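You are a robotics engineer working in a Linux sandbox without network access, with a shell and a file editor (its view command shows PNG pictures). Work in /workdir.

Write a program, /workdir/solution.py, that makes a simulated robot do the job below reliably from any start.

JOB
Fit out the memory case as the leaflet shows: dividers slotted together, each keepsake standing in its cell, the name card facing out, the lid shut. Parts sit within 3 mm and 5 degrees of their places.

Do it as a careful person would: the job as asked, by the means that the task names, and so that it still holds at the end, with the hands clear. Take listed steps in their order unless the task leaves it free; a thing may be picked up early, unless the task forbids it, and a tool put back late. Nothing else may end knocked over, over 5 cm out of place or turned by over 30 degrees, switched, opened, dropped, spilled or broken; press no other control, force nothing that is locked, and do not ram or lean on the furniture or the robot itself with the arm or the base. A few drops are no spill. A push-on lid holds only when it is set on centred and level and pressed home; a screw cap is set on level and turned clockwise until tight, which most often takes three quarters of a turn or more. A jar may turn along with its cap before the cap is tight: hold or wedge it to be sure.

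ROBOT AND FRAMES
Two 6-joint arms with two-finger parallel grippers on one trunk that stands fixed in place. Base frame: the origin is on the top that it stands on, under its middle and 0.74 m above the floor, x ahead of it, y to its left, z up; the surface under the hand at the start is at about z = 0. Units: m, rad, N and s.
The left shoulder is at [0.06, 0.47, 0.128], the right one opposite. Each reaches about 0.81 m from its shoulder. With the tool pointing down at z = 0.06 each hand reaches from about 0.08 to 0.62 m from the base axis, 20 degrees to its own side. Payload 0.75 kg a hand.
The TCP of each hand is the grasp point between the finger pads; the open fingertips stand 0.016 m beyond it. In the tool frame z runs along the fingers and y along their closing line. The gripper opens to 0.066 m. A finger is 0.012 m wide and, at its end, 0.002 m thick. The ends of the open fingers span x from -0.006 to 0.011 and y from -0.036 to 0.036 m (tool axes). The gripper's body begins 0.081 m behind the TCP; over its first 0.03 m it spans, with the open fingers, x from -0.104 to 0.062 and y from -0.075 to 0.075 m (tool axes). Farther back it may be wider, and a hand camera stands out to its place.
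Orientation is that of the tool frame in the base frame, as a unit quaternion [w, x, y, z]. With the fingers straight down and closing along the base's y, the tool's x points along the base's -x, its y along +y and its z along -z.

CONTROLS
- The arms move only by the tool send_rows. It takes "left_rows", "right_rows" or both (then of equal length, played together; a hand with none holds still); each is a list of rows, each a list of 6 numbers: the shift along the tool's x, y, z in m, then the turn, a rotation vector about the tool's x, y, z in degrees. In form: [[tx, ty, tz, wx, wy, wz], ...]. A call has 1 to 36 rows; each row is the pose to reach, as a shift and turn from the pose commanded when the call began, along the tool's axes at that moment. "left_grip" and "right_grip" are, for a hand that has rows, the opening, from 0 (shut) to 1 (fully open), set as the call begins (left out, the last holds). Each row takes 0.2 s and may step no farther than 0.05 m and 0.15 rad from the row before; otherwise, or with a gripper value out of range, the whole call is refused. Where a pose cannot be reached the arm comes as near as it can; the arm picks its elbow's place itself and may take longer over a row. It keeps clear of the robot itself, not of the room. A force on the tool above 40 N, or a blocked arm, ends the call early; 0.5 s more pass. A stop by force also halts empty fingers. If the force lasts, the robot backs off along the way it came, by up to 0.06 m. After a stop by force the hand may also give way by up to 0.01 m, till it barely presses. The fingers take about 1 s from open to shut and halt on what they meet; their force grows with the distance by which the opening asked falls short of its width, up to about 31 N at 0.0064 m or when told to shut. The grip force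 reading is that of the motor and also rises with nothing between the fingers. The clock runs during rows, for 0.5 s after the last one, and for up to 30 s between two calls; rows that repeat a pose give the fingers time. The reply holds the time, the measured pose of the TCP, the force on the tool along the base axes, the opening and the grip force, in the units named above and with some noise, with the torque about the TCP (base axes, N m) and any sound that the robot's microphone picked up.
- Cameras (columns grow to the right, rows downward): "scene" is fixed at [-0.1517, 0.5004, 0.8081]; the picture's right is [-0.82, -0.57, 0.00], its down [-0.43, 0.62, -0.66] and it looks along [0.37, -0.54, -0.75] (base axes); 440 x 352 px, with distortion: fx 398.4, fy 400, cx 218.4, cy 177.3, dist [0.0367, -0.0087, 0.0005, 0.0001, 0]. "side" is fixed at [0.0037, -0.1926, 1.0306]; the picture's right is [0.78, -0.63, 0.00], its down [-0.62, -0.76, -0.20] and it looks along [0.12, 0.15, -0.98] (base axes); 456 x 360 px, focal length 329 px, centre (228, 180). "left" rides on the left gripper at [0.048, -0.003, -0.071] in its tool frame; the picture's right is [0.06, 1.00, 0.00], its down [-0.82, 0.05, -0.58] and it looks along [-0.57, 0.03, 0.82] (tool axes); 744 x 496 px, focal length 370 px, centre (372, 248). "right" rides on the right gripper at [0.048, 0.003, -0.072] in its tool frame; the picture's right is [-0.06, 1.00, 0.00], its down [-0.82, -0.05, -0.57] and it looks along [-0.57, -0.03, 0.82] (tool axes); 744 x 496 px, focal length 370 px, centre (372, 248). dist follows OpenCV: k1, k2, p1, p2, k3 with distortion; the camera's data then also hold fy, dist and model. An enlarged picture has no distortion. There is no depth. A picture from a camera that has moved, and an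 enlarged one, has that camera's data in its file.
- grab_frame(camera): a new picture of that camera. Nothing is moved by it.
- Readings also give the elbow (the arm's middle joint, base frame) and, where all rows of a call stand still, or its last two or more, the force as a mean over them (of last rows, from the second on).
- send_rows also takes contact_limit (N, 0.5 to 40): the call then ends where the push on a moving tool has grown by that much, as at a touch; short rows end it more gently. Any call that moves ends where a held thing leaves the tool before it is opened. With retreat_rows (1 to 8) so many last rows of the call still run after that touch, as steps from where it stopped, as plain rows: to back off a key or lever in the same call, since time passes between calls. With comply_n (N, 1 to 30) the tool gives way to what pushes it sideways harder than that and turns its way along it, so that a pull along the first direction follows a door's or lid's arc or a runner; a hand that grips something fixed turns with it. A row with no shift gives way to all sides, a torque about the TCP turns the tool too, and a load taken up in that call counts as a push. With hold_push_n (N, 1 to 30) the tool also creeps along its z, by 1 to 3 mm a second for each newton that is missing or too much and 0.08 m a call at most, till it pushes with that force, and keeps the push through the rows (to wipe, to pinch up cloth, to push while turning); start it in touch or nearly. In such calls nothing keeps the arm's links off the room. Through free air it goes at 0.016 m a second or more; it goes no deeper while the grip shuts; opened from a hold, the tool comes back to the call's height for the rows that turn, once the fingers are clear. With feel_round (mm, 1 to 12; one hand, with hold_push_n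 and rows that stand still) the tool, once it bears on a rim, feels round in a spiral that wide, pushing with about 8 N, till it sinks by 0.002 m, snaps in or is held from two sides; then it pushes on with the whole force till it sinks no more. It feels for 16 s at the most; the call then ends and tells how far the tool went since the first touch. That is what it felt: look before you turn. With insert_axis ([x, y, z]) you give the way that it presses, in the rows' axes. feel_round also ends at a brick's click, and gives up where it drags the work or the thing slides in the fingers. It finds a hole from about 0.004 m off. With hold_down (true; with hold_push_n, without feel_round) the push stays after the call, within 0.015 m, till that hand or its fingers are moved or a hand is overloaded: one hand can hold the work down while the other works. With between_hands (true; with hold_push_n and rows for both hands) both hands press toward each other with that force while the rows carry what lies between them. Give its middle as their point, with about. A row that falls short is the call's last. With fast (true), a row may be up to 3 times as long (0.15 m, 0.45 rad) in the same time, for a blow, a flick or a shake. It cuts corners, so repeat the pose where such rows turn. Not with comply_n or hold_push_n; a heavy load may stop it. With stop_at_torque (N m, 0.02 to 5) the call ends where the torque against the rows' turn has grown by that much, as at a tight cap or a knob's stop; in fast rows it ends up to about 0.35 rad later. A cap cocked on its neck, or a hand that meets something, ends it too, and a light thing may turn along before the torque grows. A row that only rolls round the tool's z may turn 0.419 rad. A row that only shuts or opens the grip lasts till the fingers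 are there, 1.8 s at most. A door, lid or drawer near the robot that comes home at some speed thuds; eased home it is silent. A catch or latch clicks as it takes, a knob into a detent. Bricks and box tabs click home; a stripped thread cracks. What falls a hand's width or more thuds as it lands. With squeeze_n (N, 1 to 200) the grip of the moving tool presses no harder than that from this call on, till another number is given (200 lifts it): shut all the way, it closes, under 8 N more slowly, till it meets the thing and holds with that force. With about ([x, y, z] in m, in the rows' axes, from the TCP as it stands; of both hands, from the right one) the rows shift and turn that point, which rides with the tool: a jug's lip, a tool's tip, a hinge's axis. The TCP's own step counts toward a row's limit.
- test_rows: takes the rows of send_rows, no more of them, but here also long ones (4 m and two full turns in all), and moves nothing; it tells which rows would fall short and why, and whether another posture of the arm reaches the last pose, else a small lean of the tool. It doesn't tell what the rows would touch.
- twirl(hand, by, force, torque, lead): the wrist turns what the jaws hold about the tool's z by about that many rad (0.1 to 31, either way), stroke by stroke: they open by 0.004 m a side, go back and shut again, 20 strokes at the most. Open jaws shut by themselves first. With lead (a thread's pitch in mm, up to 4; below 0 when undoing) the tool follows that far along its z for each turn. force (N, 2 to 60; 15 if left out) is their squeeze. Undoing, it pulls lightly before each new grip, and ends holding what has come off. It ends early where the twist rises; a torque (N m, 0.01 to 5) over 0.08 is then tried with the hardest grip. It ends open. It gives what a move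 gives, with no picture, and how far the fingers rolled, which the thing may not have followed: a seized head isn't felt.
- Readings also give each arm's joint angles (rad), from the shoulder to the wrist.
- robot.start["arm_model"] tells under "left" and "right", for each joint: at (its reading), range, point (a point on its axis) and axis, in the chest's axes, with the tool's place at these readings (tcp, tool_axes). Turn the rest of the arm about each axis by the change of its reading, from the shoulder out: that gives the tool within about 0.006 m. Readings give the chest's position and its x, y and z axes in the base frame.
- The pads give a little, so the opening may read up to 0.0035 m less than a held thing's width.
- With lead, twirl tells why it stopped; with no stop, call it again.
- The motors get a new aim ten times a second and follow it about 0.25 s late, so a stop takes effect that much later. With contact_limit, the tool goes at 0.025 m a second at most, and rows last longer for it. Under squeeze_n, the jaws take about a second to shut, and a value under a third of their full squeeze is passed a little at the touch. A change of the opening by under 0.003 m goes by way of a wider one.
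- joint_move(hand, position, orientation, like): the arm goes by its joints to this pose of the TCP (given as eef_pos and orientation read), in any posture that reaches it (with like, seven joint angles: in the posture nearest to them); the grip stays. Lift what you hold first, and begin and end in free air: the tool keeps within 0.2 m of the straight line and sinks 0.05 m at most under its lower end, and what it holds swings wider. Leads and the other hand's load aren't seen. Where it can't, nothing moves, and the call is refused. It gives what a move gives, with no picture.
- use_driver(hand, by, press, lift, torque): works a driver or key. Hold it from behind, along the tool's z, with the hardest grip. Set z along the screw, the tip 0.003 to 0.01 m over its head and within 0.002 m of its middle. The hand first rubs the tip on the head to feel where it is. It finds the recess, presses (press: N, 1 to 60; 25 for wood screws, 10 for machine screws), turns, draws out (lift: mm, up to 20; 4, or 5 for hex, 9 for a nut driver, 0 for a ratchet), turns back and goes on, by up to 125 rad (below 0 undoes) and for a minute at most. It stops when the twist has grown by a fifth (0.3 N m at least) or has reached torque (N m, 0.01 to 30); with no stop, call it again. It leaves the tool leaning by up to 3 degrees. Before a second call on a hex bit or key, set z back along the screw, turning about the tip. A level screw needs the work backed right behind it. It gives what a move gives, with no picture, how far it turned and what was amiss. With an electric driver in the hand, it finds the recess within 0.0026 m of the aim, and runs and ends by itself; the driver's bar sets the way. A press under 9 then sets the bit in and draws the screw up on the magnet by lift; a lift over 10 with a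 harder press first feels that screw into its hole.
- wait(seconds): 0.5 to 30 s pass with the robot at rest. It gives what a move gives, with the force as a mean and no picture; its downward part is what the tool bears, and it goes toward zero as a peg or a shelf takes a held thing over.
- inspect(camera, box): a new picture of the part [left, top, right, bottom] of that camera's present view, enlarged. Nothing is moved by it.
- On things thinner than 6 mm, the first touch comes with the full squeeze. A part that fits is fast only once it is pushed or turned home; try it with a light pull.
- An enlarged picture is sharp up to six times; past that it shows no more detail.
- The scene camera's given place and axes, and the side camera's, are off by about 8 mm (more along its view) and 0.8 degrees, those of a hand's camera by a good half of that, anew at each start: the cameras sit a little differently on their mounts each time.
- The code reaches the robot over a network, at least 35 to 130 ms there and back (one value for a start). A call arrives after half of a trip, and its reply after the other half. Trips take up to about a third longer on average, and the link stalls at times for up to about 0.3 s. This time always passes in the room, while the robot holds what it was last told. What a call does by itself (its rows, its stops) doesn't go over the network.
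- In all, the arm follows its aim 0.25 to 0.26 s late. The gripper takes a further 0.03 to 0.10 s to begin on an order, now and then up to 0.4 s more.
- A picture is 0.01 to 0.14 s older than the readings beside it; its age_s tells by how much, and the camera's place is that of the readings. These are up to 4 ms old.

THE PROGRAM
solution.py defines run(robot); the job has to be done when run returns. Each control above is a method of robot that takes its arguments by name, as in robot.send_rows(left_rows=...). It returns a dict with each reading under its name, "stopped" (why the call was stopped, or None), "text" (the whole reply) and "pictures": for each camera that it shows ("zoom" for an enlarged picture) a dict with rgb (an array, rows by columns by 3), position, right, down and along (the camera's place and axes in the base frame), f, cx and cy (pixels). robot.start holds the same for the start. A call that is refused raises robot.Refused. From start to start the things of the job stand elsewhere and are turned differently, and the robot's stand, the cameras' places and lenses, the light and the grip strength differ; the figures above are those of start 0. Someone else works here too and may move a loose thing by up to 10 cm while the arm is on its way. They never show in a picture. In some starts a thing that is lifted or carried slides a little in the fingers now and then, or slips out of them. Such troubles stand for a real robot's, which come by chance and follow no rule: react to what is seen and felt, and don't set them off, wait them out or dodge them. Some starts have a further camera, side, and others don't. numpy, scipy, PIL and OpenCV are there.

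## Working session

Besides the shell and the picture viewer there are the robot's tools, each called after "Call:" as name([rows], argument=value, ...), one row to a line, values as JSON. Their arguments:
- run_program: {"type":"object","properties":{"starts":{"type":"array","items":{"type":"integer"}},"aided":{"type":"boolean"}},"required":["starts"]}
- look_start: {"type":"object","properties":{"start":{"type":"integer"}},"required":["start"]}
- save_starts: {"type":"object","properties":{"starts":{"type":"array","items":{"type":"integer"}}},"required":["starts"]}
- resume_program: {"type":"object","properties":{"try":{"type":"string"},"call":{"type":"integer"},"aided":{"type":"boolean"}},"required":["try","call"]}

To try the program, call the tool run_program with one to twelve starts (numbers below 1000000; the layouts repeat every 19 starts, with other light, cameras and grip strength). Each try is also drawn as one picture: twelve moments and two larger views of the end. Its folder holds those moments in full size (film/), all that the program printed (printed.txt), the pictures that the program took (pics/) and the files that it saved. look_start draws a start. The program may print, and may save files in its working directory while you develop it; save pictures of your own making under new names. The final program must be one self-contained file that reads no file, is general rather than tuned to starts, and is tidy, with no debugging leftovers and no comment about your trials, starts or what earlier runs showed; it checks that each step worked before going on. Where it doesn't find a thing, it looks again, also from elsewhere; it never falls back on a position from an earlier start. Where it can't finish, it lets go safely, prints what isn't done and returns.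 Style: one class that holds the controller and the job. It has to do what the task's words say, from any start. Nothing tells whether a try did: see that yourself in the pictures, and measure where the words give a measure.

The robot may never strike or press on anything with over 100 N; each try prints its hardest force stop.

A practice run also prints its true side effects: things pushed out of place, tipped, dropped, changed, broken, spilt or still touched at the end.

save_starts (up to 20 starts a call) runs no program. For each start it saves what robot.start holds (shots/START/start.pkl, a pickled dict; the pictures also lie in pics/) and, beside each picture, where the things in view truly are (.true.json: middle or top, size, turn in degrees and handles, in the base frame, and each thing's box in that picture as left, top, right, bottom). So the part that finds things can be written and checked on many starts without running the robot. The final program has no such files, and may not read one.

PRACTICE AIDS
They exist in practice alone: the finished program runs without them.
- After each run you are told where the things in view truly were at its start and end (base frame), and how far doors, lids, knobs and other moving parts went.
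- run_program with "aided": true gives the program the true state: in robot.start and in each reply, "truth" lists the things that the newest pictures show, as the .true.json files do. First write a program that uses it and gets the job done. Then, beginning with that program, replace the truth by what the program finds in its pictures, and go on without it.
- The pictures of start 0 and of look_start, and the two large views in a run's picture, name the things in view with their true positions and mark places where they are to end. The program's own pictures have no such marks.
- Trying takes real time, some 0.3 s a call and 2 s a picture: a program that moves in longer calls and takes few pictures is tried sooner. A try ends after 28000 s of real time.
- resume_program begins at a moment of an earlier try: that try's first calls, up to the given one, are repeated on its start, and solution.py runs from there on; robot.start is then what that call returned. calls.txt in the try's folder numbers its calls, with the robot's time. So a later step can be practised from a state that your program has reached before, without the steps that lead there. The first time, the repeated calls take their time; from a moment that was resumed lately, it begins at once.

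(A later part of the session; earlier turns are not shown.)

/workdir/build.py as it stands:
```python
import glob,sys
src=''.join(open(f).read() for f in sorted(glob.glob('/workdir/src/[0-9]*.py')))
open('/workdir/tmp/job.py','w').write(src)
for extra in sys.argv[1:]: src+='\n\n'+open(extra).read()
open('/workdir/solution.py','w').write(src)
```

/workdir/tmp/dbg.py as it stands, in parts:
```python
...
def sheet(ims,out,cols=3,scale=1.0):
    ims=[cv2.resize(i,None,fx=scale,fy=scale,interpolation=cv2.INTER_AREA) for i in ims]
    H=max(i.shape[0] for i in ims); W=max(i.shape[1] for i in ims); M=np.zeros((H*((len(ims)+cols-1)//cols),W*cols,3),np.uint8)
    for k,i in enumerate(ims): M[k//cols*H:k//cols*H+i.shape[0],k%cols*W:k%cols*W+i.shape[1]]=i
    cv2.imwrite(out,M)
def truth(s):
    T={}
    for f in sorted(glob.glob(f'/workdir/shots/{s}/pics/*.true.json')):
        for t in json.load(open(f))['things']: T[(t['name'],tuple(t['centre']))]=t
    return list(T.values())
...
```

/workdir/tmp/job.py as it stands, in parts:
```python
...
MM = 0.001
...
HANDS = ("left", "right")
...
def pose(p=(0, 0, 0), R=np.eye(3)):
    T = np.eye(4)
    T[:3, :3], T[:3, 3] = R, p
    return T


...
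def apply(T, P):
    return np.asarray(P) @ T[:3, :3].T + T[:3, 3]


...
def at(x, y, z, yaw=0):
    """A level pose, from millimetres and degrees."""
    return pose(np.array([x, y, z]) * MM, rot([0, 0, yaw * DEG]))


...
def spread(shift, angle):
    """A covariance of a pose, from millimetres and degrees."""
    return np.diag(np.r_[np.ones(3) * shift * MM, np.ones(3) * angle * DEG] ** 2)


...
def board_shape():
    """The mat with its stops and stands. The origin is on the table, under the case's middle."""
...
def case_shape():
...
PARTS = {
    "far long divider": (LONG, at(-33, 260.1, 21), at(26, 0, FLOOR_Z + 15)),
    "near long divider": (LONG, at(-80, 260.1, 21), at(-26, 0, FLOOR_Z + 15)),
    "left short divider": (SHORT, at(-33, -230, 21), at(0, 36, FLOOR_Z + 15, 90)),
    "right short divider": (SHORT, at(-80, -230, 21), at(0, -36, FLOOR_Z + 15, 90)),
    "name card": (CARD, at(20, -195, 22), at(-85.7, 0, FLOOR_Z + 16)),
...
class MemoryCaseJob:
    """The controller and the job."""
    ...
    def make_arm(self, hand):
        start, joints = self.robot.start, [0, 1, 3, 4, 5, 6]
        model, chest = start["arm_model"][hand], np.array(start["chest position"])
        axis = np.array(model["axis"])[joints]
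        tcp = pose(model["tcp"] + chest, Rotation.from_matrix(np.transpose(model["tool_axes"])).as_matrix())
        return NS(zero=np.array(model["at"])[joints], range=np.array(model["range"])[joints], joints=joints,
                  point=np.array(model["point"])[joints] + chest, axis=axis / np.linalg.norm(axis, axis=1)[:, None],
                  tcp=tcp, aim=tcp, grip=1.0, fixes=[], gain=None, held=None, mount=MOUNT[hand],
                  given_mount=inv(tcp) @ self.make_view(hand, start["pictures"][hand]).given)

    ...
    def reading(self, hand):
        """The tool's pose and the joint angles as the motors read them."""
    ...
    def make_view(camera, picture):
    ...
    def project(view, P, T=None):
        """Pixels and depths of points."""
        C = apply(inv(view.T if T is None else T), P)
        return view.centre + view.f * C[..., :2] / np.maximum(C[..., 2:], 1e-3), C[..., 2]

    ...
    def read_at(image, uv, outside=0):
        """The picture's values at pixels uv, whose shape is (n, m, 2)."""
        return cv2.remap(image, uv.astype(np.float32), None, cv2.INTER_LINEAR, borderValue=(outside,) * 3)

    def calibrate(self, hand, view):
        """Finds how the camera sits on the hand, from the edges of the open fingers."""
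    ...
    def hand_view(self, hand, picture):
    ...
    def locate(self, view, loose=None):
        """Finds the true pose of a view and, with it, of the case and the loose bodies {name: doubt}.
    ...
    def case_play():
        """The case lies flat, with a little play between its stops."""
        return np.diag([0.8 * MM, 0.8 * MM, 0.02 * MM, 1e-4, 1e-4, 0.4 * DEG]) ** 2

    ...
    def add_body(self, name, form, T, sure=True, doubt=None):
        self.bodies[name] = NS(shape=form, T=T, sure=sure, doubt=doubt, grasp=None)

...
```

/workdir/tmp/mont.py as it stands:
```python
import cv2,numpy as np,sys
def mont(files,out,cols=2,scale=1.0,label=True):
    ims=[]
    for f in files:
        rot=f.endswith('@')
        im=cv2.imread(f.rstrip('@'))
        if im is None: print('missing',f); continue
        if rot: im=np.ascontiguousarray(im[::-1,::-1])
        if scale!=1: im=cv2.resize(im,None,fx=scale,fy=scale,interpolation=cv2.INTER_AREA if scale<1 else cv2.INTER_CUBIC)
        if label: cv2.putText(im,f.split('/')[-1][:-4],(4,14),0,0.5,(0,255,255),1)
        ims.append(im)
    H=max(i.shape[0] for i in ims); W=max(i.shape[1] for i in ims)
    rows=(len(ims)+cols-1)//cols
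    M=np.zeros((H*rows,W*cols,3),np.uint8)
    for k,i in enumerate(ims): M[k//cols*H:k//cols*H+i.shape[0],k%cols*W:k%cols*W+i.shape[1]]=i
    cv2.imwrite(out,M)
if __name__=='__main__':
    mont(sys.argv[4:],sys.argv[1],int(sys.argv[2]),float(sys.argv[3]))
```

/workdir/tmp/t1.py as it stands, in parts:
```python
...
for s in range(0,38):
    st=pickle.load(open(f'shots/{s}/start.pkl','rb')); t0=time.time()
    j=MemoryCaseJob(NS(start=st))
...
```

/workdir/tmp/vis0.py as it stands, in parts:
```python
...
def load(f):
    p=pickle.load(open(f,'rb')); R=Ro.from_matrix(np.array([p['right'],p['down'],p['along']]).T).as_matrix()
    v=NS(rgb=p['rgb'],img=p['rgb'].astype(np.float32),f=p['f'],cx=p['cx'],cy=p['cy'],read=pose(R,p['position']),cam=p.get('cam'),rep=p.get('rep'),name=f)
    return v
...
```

Call:
run_program(starts=[0,1])

```text
start 0: the program ran to its end; ended at 266 s after 182 calls; force stops 0; side effects: none; picture: runs/009_start0/film.png
truly, at the start (base frame, m): long divider middle [0.185, 0.245, 0.021], turned -90.0 degrees; short divider middle [0.185, -0.245, 0.021], turned -90.0 degrees; long divider middle [0.232, 0.245, 0.021], turned -90.0 degrees; short divider middle [0.232, -0.245, 0.021], turned -90.0 degrees; model lighthouse middle [0.137, -0.149, 0.018], turned 13.0 degrees; little sand jar middle [0.265, -0.319, 0.022], turned 72.0 degrees; sea urchin shell middle [0.402, 0.091, 0.017], turned -29.0 degrees; pocket compass middle [0.384, -0.34, 0.013], turned 33.0 degrees; beach pebble middle [0.138, 0.045, 0.012], turned 6.0 degrees; model buoy middle [0.163, -0.35, 0.021], turned 86.0 degrees; kite string reel middle [0.324, -0.279, 0.019], turned 2.0 degrees; larch cone middle [0.238, -0.383, 0.022], turned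 -100.0 degrees; green-topped film tub middle [0.064, 0.143, 0.015], turned -105.0 degrees; glazed lid middle [0.358, 0.25, 0.021], turned -90.0 degrees; seaside name card middle [0.285, -0.21, 0.022], turned -90.0 degrees; memory case middle [0.262, -0.015, 0.028], turned -90.0 degrees
truly, at the end (base frame, m): long divider middle [0.185, 0.245, 0.021], turned -90.0 degrees; short divider middle [0.185, -0.245, 0.021], turned -90.0 degrees; long divider middle [0.232, 0.245, 0.021], turned -90.0 degrees; short divider middle [0.232, -0.245, 0.021], turned -90.0 degrees; model lighthouse middle [0.137, -0.149, 0.018], turned 13.0 degrees; little sand jar middle [0.265, -0.319, 0.022], turned 72.0 degrees; sea urchin shell middle [0.402, 0.091, 0.017], turned -29.0 degrees; pocket compass middle [0.384, -0.34, 0.013], turned 33.0 degrees; beach pebble middle [0.138, 0.045, 0.012], turned 6.0 degrees; model buoy middle [0.163, -0.35, 0.021], turned 86.0 degrees; kite string reel middle [0.324, -0.279, 0.019], turned 2.0 degrees; larch cone middle [0.238, -0.383, 0.022], turned -100.0 degrees; green-topped film tub middle [0.064, 0.143, 0.015], turned -105.0 degrees; glazed lid middle [0.358, 0.25, 0.021], turned -90.0 degrees; seaside name card middle [0.285, -0.21, 0.022], turned -90.0 degrees; memory case middle [0.262, -0.015, 0.028], turned -90.0 degrees
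.2] [-0.   0.2  0.8  1.2  0.4] [-0.1 -0.2  1.2 -0.4  0.6] [ 0.4  0.2 -0.8 -0.4 -0.4]
0 [-0.2 -0.5 -0.3  0.8 -0.4] [-0.1 -0.2 -0.8  0.7 -0.6] [ 0.3  0.2 -1.   0.1 -0.7] [1.3 0.9 0.8 0.2 0.2]
1 [ 0.9  0.2  0.4 -0.4 -0.4] [ 0.   0.6  0.6 -0.7  0.3] [ 0.6  0.4 -0.9 -0.3 -0.5] [ 0.1 -0.1  1.  -0.8  0.5]
2 [ 1.2  2.1  0.6 -0.8  0. ] [0.7 1.5 0.6 0.4 0.2] [-0.7 -0.2  1.8 -0.9  0.9] [ 1.   0.5 -0.4  3.3  0. ]
0 [ 0.8  0.2  0.   0.8 -0.2] [-0.2 -0.6 -0.8 -0.2 -0.2] [-0.1  0.  -0.2 -0.9  0.4] [ 0.4  0.4 -0.7  0.5 -0.6]
1 [-0.1 -1.   0.3  0.3  0.3] [0.3 0.5 0.4 0.1 0.3] [-0.   0.7  0.5 -0.   0.3] [ 1.   1.1 -0.2 -0.  -0.1]
2 [ 0.5  0.4 -1.   0.   0.2] [ 0.4  0.2 -0.7 -0.2  0.3] [ 0.3  0.2 -0.4 -0.5  0.3] [ 0.1  0.  -0.2  0.1 -0.6]
0 [-0.4 -0.4  0.9 -1.5  0.3] [ 1.   0.9  0.9 -0.5  0.1] [-0.3 -0.3 -0.  -0.4 -0. ] [-0.5 -0.6 -0.4 -0.2 -0.1]
1 [-0.   1.3 -0.7  0.7 -0.7] [-0.   1.1  0.2 -0.4  0.1] [ 0.6  0.   0.4 -0.5  0.5] [-0.3 -0.4 -0.2  0.7 -0.2]
2 [-0.2 -1.  -0.3  1.3 -0.6] [-0.2 -0.9 -0.2  0.5 -0. ] [-0.3 -1.   0.3 -1.1  0.4] [-0.  -0.2 -0.4  2.6 -0.5]
0 [-1.1 -1.1  0.5 -0.4 -0.1] [-0.5 -0.6  0.4  0.3  0.3] [ 0.4  0.4 -0.2  0.1 -0.2] [ 0.4  0.5 -0.1  0.  -0.2]
1 [0.5 1.3 0.6 0.2 0.3] [-0.2  0.5  0.6 -0.4  0.5] [-0.2  0.4  0.8 -0.5  0.6] [ 0.6  0.  -0.1  0.8 -0.2]
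2 [-0.3  0.5  0.5 -0.3  0.2] [ 1.1  1.  -1.8  0.7 -0.9] [-0.4  0.3  0.7 -2.3  0.3] [-0.1 -0.1  0.3 -1.   0. ]
0 [ 0.6  0.2 -0.3 -0.  -0.6] [ 0.3 -0.1  0.2  0.9 -0.2] [ 0.4 -0.   0.1  0.6 -0.2] [-0.5  1.1 -0.  -0.2  0.2]
1 [ 0.2  0.  -0.6  0.5  0. ] [ 0.2  0.1 -0.9  0.9 -0.3] [-0.1 -0.3  0.3 -2.5  0.1] [ 0.1  0.  -0.7  0.6 -0.2]
2 [-0.4  0.3 -0.6  1.7 -0.5] [ 1.1  0.6 -0.1 -0.6  0.1] [-0.1  0.4  0.1 -0.6  0.1] [0.2 0.3 1.1 0.3 0.6]
0 [-0.4 -0.9 -0.4  1.1 -0. ] [-0.1  0.3  0.5  0.2 -0. ] [0.4 0.9 0.6 0.  0. ] [ 0.4  0.7  0.5 -0.1  0. ]
1 [ 0.5  1.4  0.1 -0.  -0.2] [ 0.1 -0.8 -0.6  1.  -0.1] [ 0.1 -0.7 -0.2 -0.6  0. ] [-0.3 -0.2 -0.4  0.9 -0.1]
2 [ 1.1  0.4 -1.1  0.4 -0.3] [-0.1  1.  -0.  -0.1 -0. ] [ 0.1 -0.3 -0.1 -0.2 -0.1] [-0.1 -0.5  0.8  0.3  0.5]
0 [ 0.5  0.3 -0.  -2.   0.4] [-0.2 -0.2 -0.3 -1.5  0.3] [ 0.6  0.4 -0.7  1.  -0.2] [-0.  -0.3  1.3 -0.3  0.5]
1 [-0.4 -0.7 -0.   1.3  0.1] [ 0.3  0.1 -0.3  0.5 -0.1] [ 0.6  0.4 -0.1  0.1 -0.3] [ 0.4  0.2 -0.5 -0.1 -0.4]
2 [ 0.5 -0.7 -1.3 -0.2 -0.1] [-0.4 -0.8  1.9  0.2  0.6] [-0.5 -0.5  0.7 -1.2  0.2] [-0.  -0.   0.2 -1.2  0. ]
[[ -4.66 -24.63  -4.28   4.84  -6.11  -7.59]
 [  5.52   4.11  12.17   9.06  -2.78   2.09]]
calls 182 views 0 robot time 266.4 real 216

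start 1: the program ran to its end; ended at 270 s after 182 calls; force stops 0; side effects: none; picture: runs/009_start1/film.png
truly, at the start (base frame, m): long divider middle [0.185, 0.245, 0.021], turned -90.0 degrees; short divider middle [0.185, -0.245, 0.021], turned -90.0 degrees; long divider middle [0.232, 0.245, 0.021], turned -90.0 degrees; short divider middle [0.232, -0.245, 0.021], turned -90.0 degrees; model lighthouse middle [0.287, -0.309, 0.022], turned -104.0 degrees; little sand jar middle [0.045, -0.159, 0.016], turned 151.0 degrees; sea urchin shell middle [0.339, -0.173, 0.017], turned 20.0 degrees; pocket compass middle [0.439, -0.18, 0.013], turned -63.0 degrees; beach pebble middle [0.412, -0.056, 0.016], turned -110.0 degrees; model buoy middle [0.448, -0.247, 0.021], turned -68.0 degrees; kite string reel middle [0.341, -0.245, 0.019], turned 14.0 degrees; larch cone middle [0.421, -0.342, 0.022], turned -21.0 degrees; green-topped film tub middle [0.09, 0.063, 0.015], turned -133.0 degrees; glazed lid middle [0.358, 0.25, 0.021], turned -90.0 degrees; seaside name card middle [0.285, -0.21, 0.022], turned -90.0 degrees; memory case middle [0.262, -0.015, 0.028], turned -90.0 degrees
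truly, at the end (base frame, m): long divider middle [0.185, 0.245, 0.021], turned -90.0 degrees; short divider middle [0.185, -0.245, 0.021], turned -90.0 degrees; long divider middle [0.232, 0.245, 0.021], turned -90.0 degrees; short divider middle [0.232, -0.245, 0.021], turned -90.0 degrees; model lighthouse middle [0.287, -0.309, 0.022], turned -104.0 degrees; little sand jar middle [0.045, -0.159, 0.016], turned 151.0 degrees; sea urchin shell middle [0.339, -0.173, 0.017], turned 20.0 degrees; pocket compass middle [0.439, -0.18, 0.013], turned -63.0 degrees; beach pebble middle [0.412, -0.056, 0.016], turned -110.0 degrees; model buoy middle [0.448, -0.247, 0.021], turned -68.0 degrees; kite string reel middle [0.341, -0.245, 0.019], turned 14.0 degrees; larch cone middle [0.421, -0.342, 0.022], turned -21.0 degrees; green-topped film tub middle [0.09, 0.063, 0.015], turned -133.0 degrees; glazed lid middle [0.358, 0.25, 0.021], turned -90.0 degrees; seaside name card middle [0.285, -0.21, 0.022], turned -90.0 degrees; memory case middle [0.262, -0.015, 0.028], turned -90.0 degrees
.4  0.1] [-0.8 -0.6  0.7 -1.   0.3] [ 0.3  0.6 -1.3  0.5 -0.6] [-0.7 -0.8  0.7 -0.5  0.3]
0 [0.4 0.4 0.4 0.2 0.6] [ 0.9  0.9 -0.8  0.8 -0.4] [0.3 0.3 0.7 0.  0. ] [-0.4 -0.1  0.3 -0.6  0.1]
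1 [ 1.4  1.1 -1.5  0.  -0.6] [-0.7 -1.   1.3  0.7 -0.2] [-0.5 -0.7  0.9 -1.6  0.7] [1.4 1.8 0.3 0.3 0.1]
2 [-0.4 -1.3 -0.  -1.   0.1] [ 1.3  0.9 -1.4  1.4 -0.5] [-0.5  0.1  0.5 -2.3  0.2] [-0.3  0.2  0.5 -0.8  0.3]
0 [ 0.5  1.3 -0.  -0.7  0. ] [ 1.7  1.1 -1.6  0.  -0.6] [ 0.6  0.2 -1.3  1.2 -0.6] [-1.3 -1.4  1.3  0.5  0.7]
1 [-0.4  0.1  1.2 -0.2  0.3] [-0.1  0.1  0.7 -0.4  0.1] [ 0.4  0.5  0.   0.3 -0. ] [0.4 0.3 0.1 0.1 0.1]
2 [ 0.2  0.8 -1.1 -0.4 -0.4] [-0.7 -1.   0.6 -0.6  0.3] [-0.  -0.3 -0.5 -0.4  0.1] [ 0.1 -0.1 -0.5 -0.4  0.1]
0 [ 1.2  0.8 -0.8  0.7 -0.5] [-1.  -0.2  1.2 -1.2  0.6] [-0.8 -0.4 -0.2  0.   0.1] [ 0.2 -0.1 -1.4  0.8 -0.7]
1 [-0.4 -0.9 -0.   0.7 -0.1] [ 0.4  0.9 -0.7  0.3 -0.7] [-0.2 -0.4  0.6 -0.9  0.4] [-0.6 -1.3  0.1 -0.6  0.4]
2 [ 0.2 -0.5 -0.  -1.4  0.4] [-0.5 -0.7 -0.3  0.6 -0.3] [-1.2 -0.2  0.3 -0.5  0.3] [-0.2 -0.7  0.8  0.   0.4]
0 [ 0.7  0.5 -0.4  0.1 -0.2] [ 0.8  1.   0.4 -1.  -0.2] [-1.6 -0.8  0.3 -1.   0.1] [-1.1 -0.7 -0.2 -0.4 -0. ]
1 [-0.4 -0.9  0.6 -0.  -0.3] [ 0.   0.2 -0.9  0.1  0.2] [ 0.2  0.3 -0.7  0.4 -0.4] [-0.5 -0.4  0.6 -1.7  0.2]
2 [-0.3  0.6  0.3 -0.1  0.3] [ 0.2 -0.2  0.4 -0.1  0.2] [ 0.5 -0.2 -0.2 -0.2 -0.1] [ 0.4  2.  -0.  -0.4 -0. ]
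0 [ 0.9  1.  -0.1  1.3 -0.2] [ 0.  -0.  -0.7  0.4 -0.5] [-0.  -0.4 -0.3 -0.8 -0.1] [ 0.  -0.3 -0.2 -0.2  0.2]
1 [ 2.1  1.3  0.5 -0.3  0.1] [-0.1 -0.4  0.  -0.   0.1] [-0.6 -0.6 -0.8 -0.2 -0.3] [ 0.4  0.4 -0.3 -0.3 -0.1]
2 [ 0.6  1.4 -0.4 -0.6 -0.1] [ 0.2 -0.3  0.4 -0.4  0. ] [-1.1  0.2 -0.2  1.1 -0.1] [ 1.1  0.4 -0.3  0.5 -0.2]
0 [-2.3 -3.7 -2.  -0.2 -0.1] [-1.4 -1.7 -0.4 -1.5  0.1] [-0.6 -0.7  1.8 -1.3  0.9] [-0.4 -0.6 -0.8 -1.3 -0.4]
1 [-0.2 -0.3  0.4 -0.1 -0.2] [-0.2 -0.4 -0.1  0.7 -0.2] [-0.5 -0.7  0.5  0.4  0.2] [-1.   0.5  0.6  0.   0.2]
2 [ 1.   1.3 -0.2  0.7  0.2] [0.7 1.1 0.4 0.1 0.2] [-0.2 -0.3  0.4 -1.9 -0. ] [0.9 0.7 0.5 0.9 0.3]
0 [0.5 1.  1.1 0.4 0.1] [ 0.3  0.7  0.3 -0.4  0.2] [ 0.1  0.5  0.3 -0.3  0.1] [ 0.1  0.5  0.3 -0.3  0.1]
1 [ 0.1 -0.2 -0.2  1.3  0.4] [ 0.2 -0.1 -0.   1.5  0. ] [ 0.3  0.7  0.2 -1.7 -0.3] [-0.  -0.6 -1.2  1.6 -0.1]
2 [-0.2  0.9  0.6 -0.5 -0.3] [ 0.3  0.1  0.6 -1.6  0.1] [-1.1 -1.8 -0.4  1.7  0.5] [-0.5 -0.8  1.  -2.1  0.4]
[[ -5.26 -23.98  -1.55   1.96  -1.8   -3.1 ]
 [  7.72   4.59  10.42   5.35  -1.49   2.71]]
calls 182 views 0 robot time 270.1 real 218
```

```bash
cd /workdir; cat > tmp/t3.py <<'E'
from dbg import *
import matplotlib
E
python3 -c "import matplotlib" ; python3 - <<'E'
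import pickle,numpy as np
np.set_printoptions(precision=1,suppress=True,linewidth=200)
for run in('009_start0','009_start1'):
    O=pickle.load(open(f'/workdir/runs/{run}/servo.pkl','rb'))
    for m in range(3):
        A=[o for o in O if o[0]==m]; q,qa,q2,qg=[np.array([o[i] for o in A])*1000 for i in(2,3,4,5)]; it=np.array([o[1] for o in A])
        print(run,m,'err by it',*[np.sqrt(((q2-qg)[it==k]**2).mean(0)) for k in range(4)])
        up=q2-q>2; dn=q2-q<-2
        print('   up',np.array([(qa-q2)[up[:,k],k].mean() for k in range(6)]),np.array([(qa-q2)[up[:,k],k].std() for k in range(6)]),'dn',np.array([(qa-q2)[dn[:,k],k].mean() for k in range(6)]),np.array([(qa-q2)[dn[:,k],k].std() for k in range(6)]))
E
```

```text
009_start0 0 err by it [0.9 3.5 5.2 2.3 5.5 2.6] [1.  2.8 3.4 1.8 4.4 2.6] [0.9 1.8 2.7 1.5 3.1 2.1] [0.8 1.4 3.2 2.  3.4 2.4]
   up [ 2.9  3.2  6.4  7.5 -3.2  1.2] [2.7 3.4 8.  1.9 3.7 3.7] dn [ -4.2 -18.3  -4.2   5.6  -3.1  -6.1] [ 0.5 10.4  3.7  1.7  3.7  3. ]
009_start0 1 err by it [1.5 3.  6.  2.2 5.7 3.2] [1.  2.1 4.4 2.  4.  1.9] [0.7 2.1 3.8 2.  3.9 2.1] [0.6 0.9 2.6 1.4 3.7 1.3]
   up [ 3.1  4.5  8.   7.6 -2.1  2.7] [0.5 2.6 5.7 2.4 4.6 2.5] dn [ -5.1 -22.2  -6.4   5.5  -2.1  -5.3] [1.3 3.  5.6 1.4 4.4 3.3]
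009_start0 2 err by it [1.7 3.1 6.5 3.  3.6 2.4] [0.9 2.7 4.5 2.3 4.8 2.2] [0.6 1.7 3.4 2.2 3.9 2.3] [0.5 2.  4.7 1.6 5.8 1.7]
   up [ 3.9  3.7  7.6  7.2 -3.1  3.4] [1.4 2.4 6.2 2.9 3.1 2.2] dn [ -4.9 -22.7  -5.1   4.7  -1.5  -5.6] [1.7 2.5 4.  2.1 5.2 2.8]
009_start1 0 err by it [2.2 2.8 5.  2.4 3.5 3.1] [1.2 1.3 2.8 1.7 3.6 2.7] [0.9 1.3 4.9 1.8 3.8 2.7] [0.8 1.  2.3 1.8 4.9 2.4]
   up [ 6.2  6.1  9.5  5.8 -2.   3.1] [1.8 3.6 5.3 2.4 4.6 3.2] dn [ -5.7 -20.5  -5.6   2.6  -2.6  -3.8] [3.2 3.7 7.3 2.2 4.2 3.7]
009_start1 1 err by it [1.4 3.3 5.8 2.3 3.9 3.2] [0.9 3.4 6.4 1.9 4.9 1.7] [0.8 1.6 3.7 2.  3.8 1.2] [1.1 0.9 3.6 2.4 3.4 1.9]
   up [ 5.3  4.8  8.1  4.  -2.7  2. ] [1.3 2.9 5.  1.8 3.4 2.3] dn [ -5.4 -20.5  -3.9   3.4  -2.1  -4.3] [1.1 2.8 5.2 1.9 3.7 2.4]
009_start1 2 err by it [1.6 3.  5.8 2.6 5.5 2.5] [1.  1.8 4.3 2.1 4.  1.9] [1.3 1.9 5.1 2.5 5.6 2.6] [0.6 1.7 4.3 2.5 4.4 2.8]
   up [ 6.   6.8  8.9  4.1 -1.7  2.5] [1.1 3.4 3.9 1.5 5.1 2.7] dn [ -4.5 -20.7  -3.1   3.8  -2.1  -2.7] [1.2 2.1 6.6 2.7 3.8 1.9]Traceback (most recent call last):
  File "<string>", line 1, in <module>
    import matplotlib
ModuleNotFoundError: No module named 'matplotlib'
```

```bash
cd /workdir
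python3 tmp/mont.py tmp/a.png 3 0.8 runs/006_start0/side_[a-e].png runs/008_start0/film/*05*.png; ls runs/008_start0/film; python3 tmp/mont.py tmp/b.png 5 0.8 shots/{0,1,2,3,4,5,6,9,11,16,17,18,19,21,22}/pics/000_side.png shots/{2,3,11,16,18}/pics/000_scene.png
```

```text
00_0s.png
01_13s.png
02_25s.png
03_42s.png
04_54s.png
05_65s.png
06_77s.png
07_88s.png
08_100s.png
09_120s.png
10_134s.png
11_149s.png
```

View /workdir/tmp/a.png

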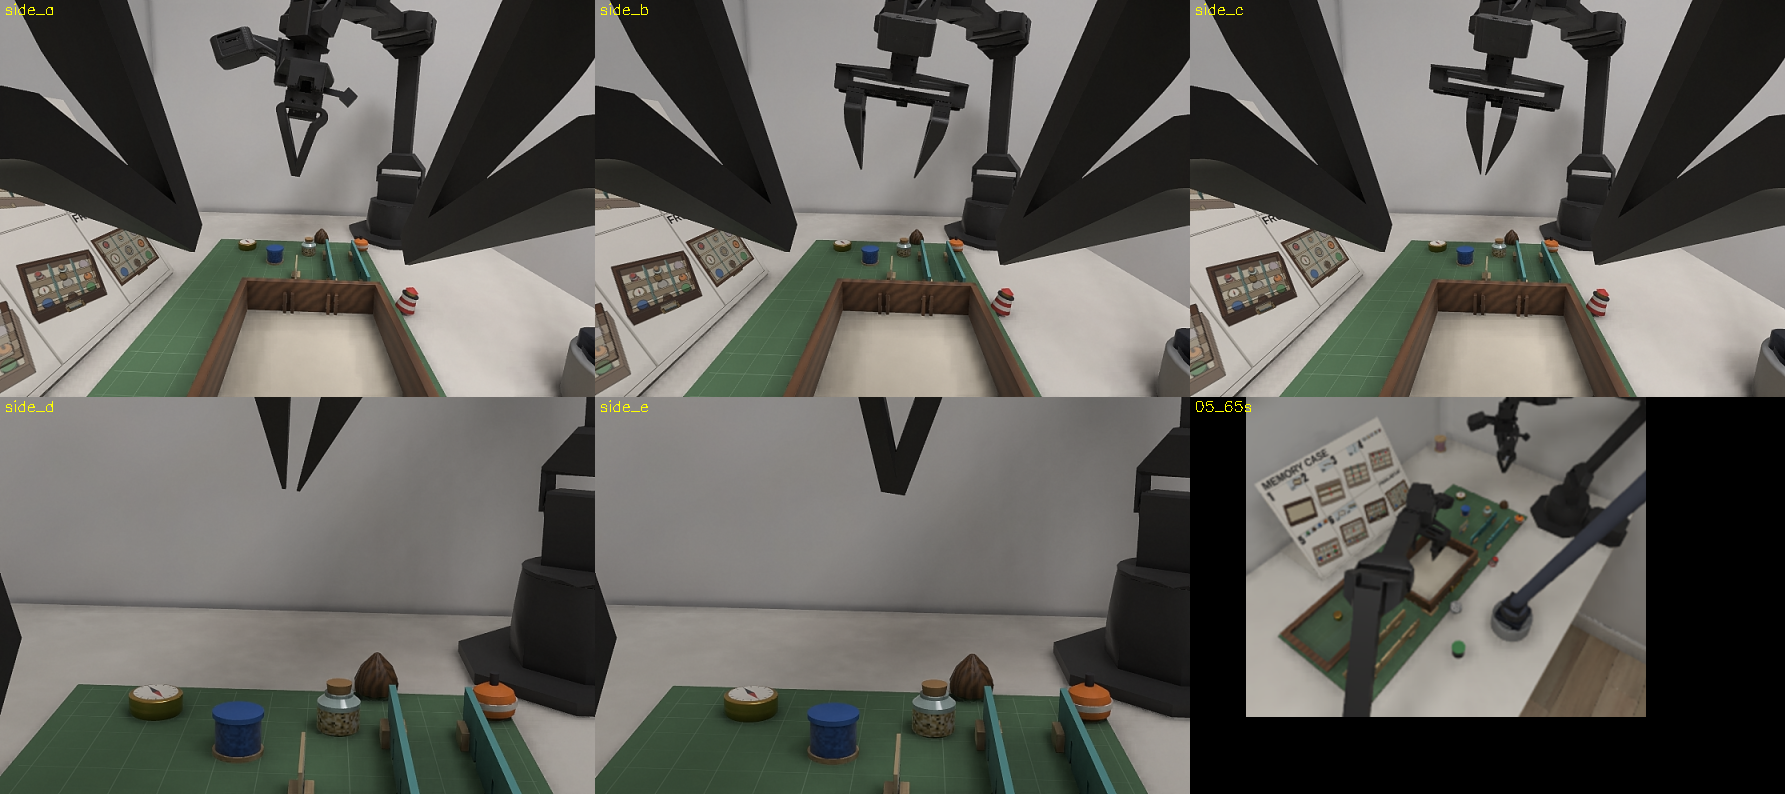

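View /workdir/tmp/b.png

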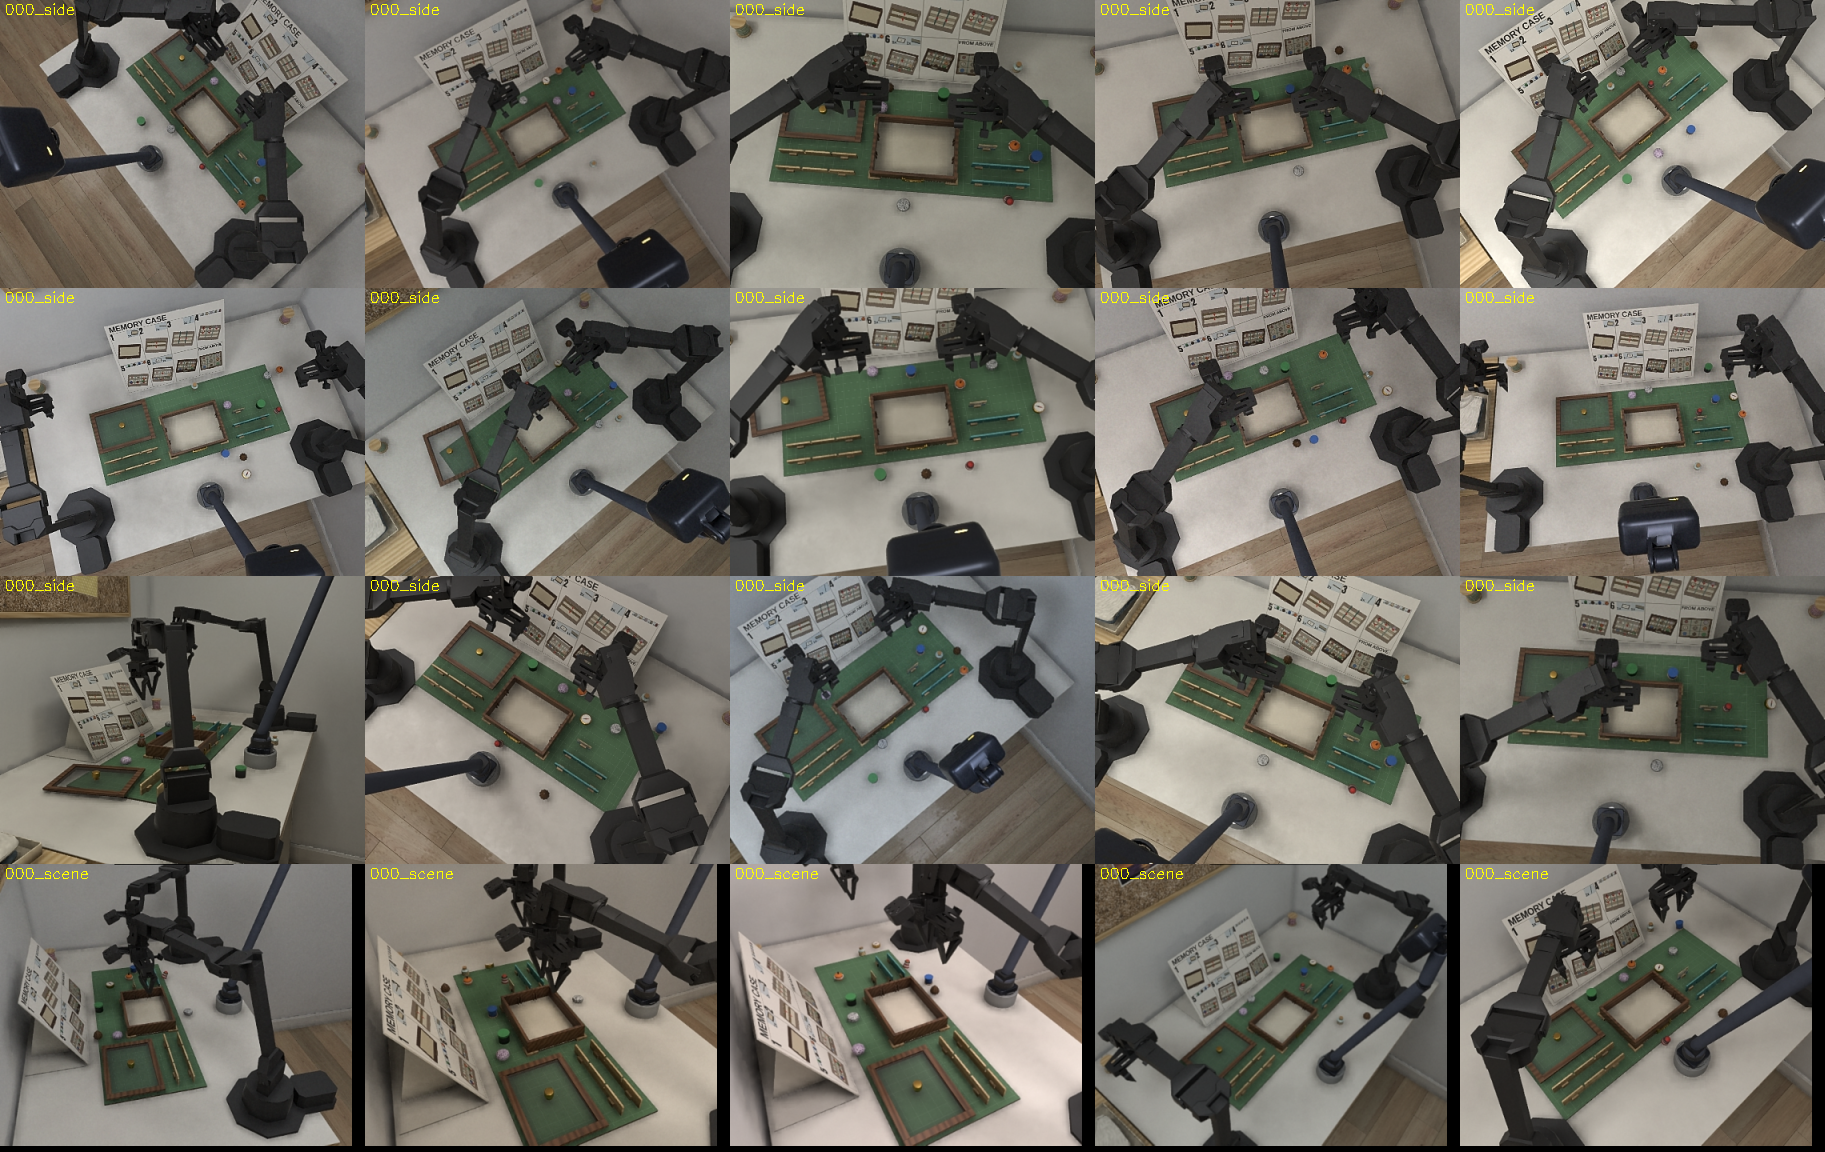

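```bash
cd /workdir; cat > tmp/t3.py <<'E'
from dbg import *
def setup(st):
    j=MemoryCaseJob(NS(start=st)); [j.calibrate(h,j.make_view(h,st['pictures'][h])) for h in HANDS]; return j
def world(j,B):
    j.add_body('board',board_shape(),B); j.add_body('case',case_shape(),B,doubt=j.case_play())
    for n,(f,a,b) in PARTS.items(): j.add_body(n,f,B@a)
def plane(j,v,T,ru,rv,s,st=20,gain=1.5):
    u=np.arange(*ru,1/s); w=np.arange(*rv,1/s)
    P=np.stack(np.broadcast_arrays(u[None],w[:,None],0),-1)*MM
    im=np.clip(j.read_at(v.rgb,j.project(v,apply(T,P))[0])*gain,0,255).astype(np.uint8)[...,::-1].copy()
    for a in range(int(np.ceil(u[0]/st))*st,int(u[-1])+1,st):
        x=int((a-u[0])*s); cv2.putText(im,str(a),(x-8,10),0,.33,(0,0,255),1)
        for b in range(int(np.ceil(w[0]/st))*st,int(w[-1])+1,st):
            y=int((b-w[0])*s); cv2.circle(im,(x,y),1,(0,255,255),-1); cv2.putText(im,str(b),(0,y+3),0,.33,(0,0,255),1)
    return im
if __name__=='__main__':
    st=pickle.load(open('runs/006_start0/start.pkl','rb')); j=setup(st); world(j,at(265,-15,0)); ims=[]
    for n,ax in(('a',0),('b',1)):
        p=pickle.load(open(f'runs/006_start0/side_{n}.pkl','rb')); j.now=p['rep']; v=j.hand_view('left',p); j.locate(v)
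        T=j.reading('right')[0]; R=T[:3,:3]; T=pose(T[:3,3],np.c_[R[:,ax],R[:,2],np.cross(R[:,ax],R[:,2])])
        ims.append(plane(j,v,T,(-150,150),(-200,40),2.2))
    # leaflet and post corners by triangulation need clicks: show the scene view with a guess drawn
    sheet(ims,'tmp/a.png',2)
    ims=[]
    for s in(2,3,18,16,5,17):
        st=pickle.load(open(f'shots/{s}/start.pkl','rb')); j=setup(st)
        c=[t for t in truth(s) if 'card' in t['name']][0]['centre']; B=pose(np.array([c[0]-.02,c[1]+.195,0])); world(j,B)
        for cam in('scene','side'):
            v=j.make_view(cam,st['pictures'][cam]); v.doubt=spread(8,.8); v.pivot=v.T[:3,3]; j.locate(v)
            im=cv2.resize(v.rgb.astype(np.uint8)[...,::-1],None,fx=1.2,fy=1.2)
            def poly(P,c): cv2.polylines(im,[((j.project(v,P)[0]+.5)*1.2).astype(np.int32)],True,c,1)
            poly(apply(B,np.array([[208,-185,5],[208,195,5],[335,195,225],[335,-185,225]])*MM),(0,0,255))
            a=np.linspace(0,6.28,30); ring=lambda x,y,z,r:np.c_[x+r*np.cos(a),y+r*np.sin(a),z+0*a]*MM
            for r in(ring(0,0,0,45),ring(0,0,40,45),ring(-30,0,200,22),ring(-70,0,400,22),ring(60,-470,20,110),ring(60,470,20,110),ring(60,-470,80,70)): poly(r,(0,255,255))
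            ims.append(im)
    sheet(ims,'tmp/b.png',4,.85)
E
python3 tmp/t3.py
```

```text
(no output)
```

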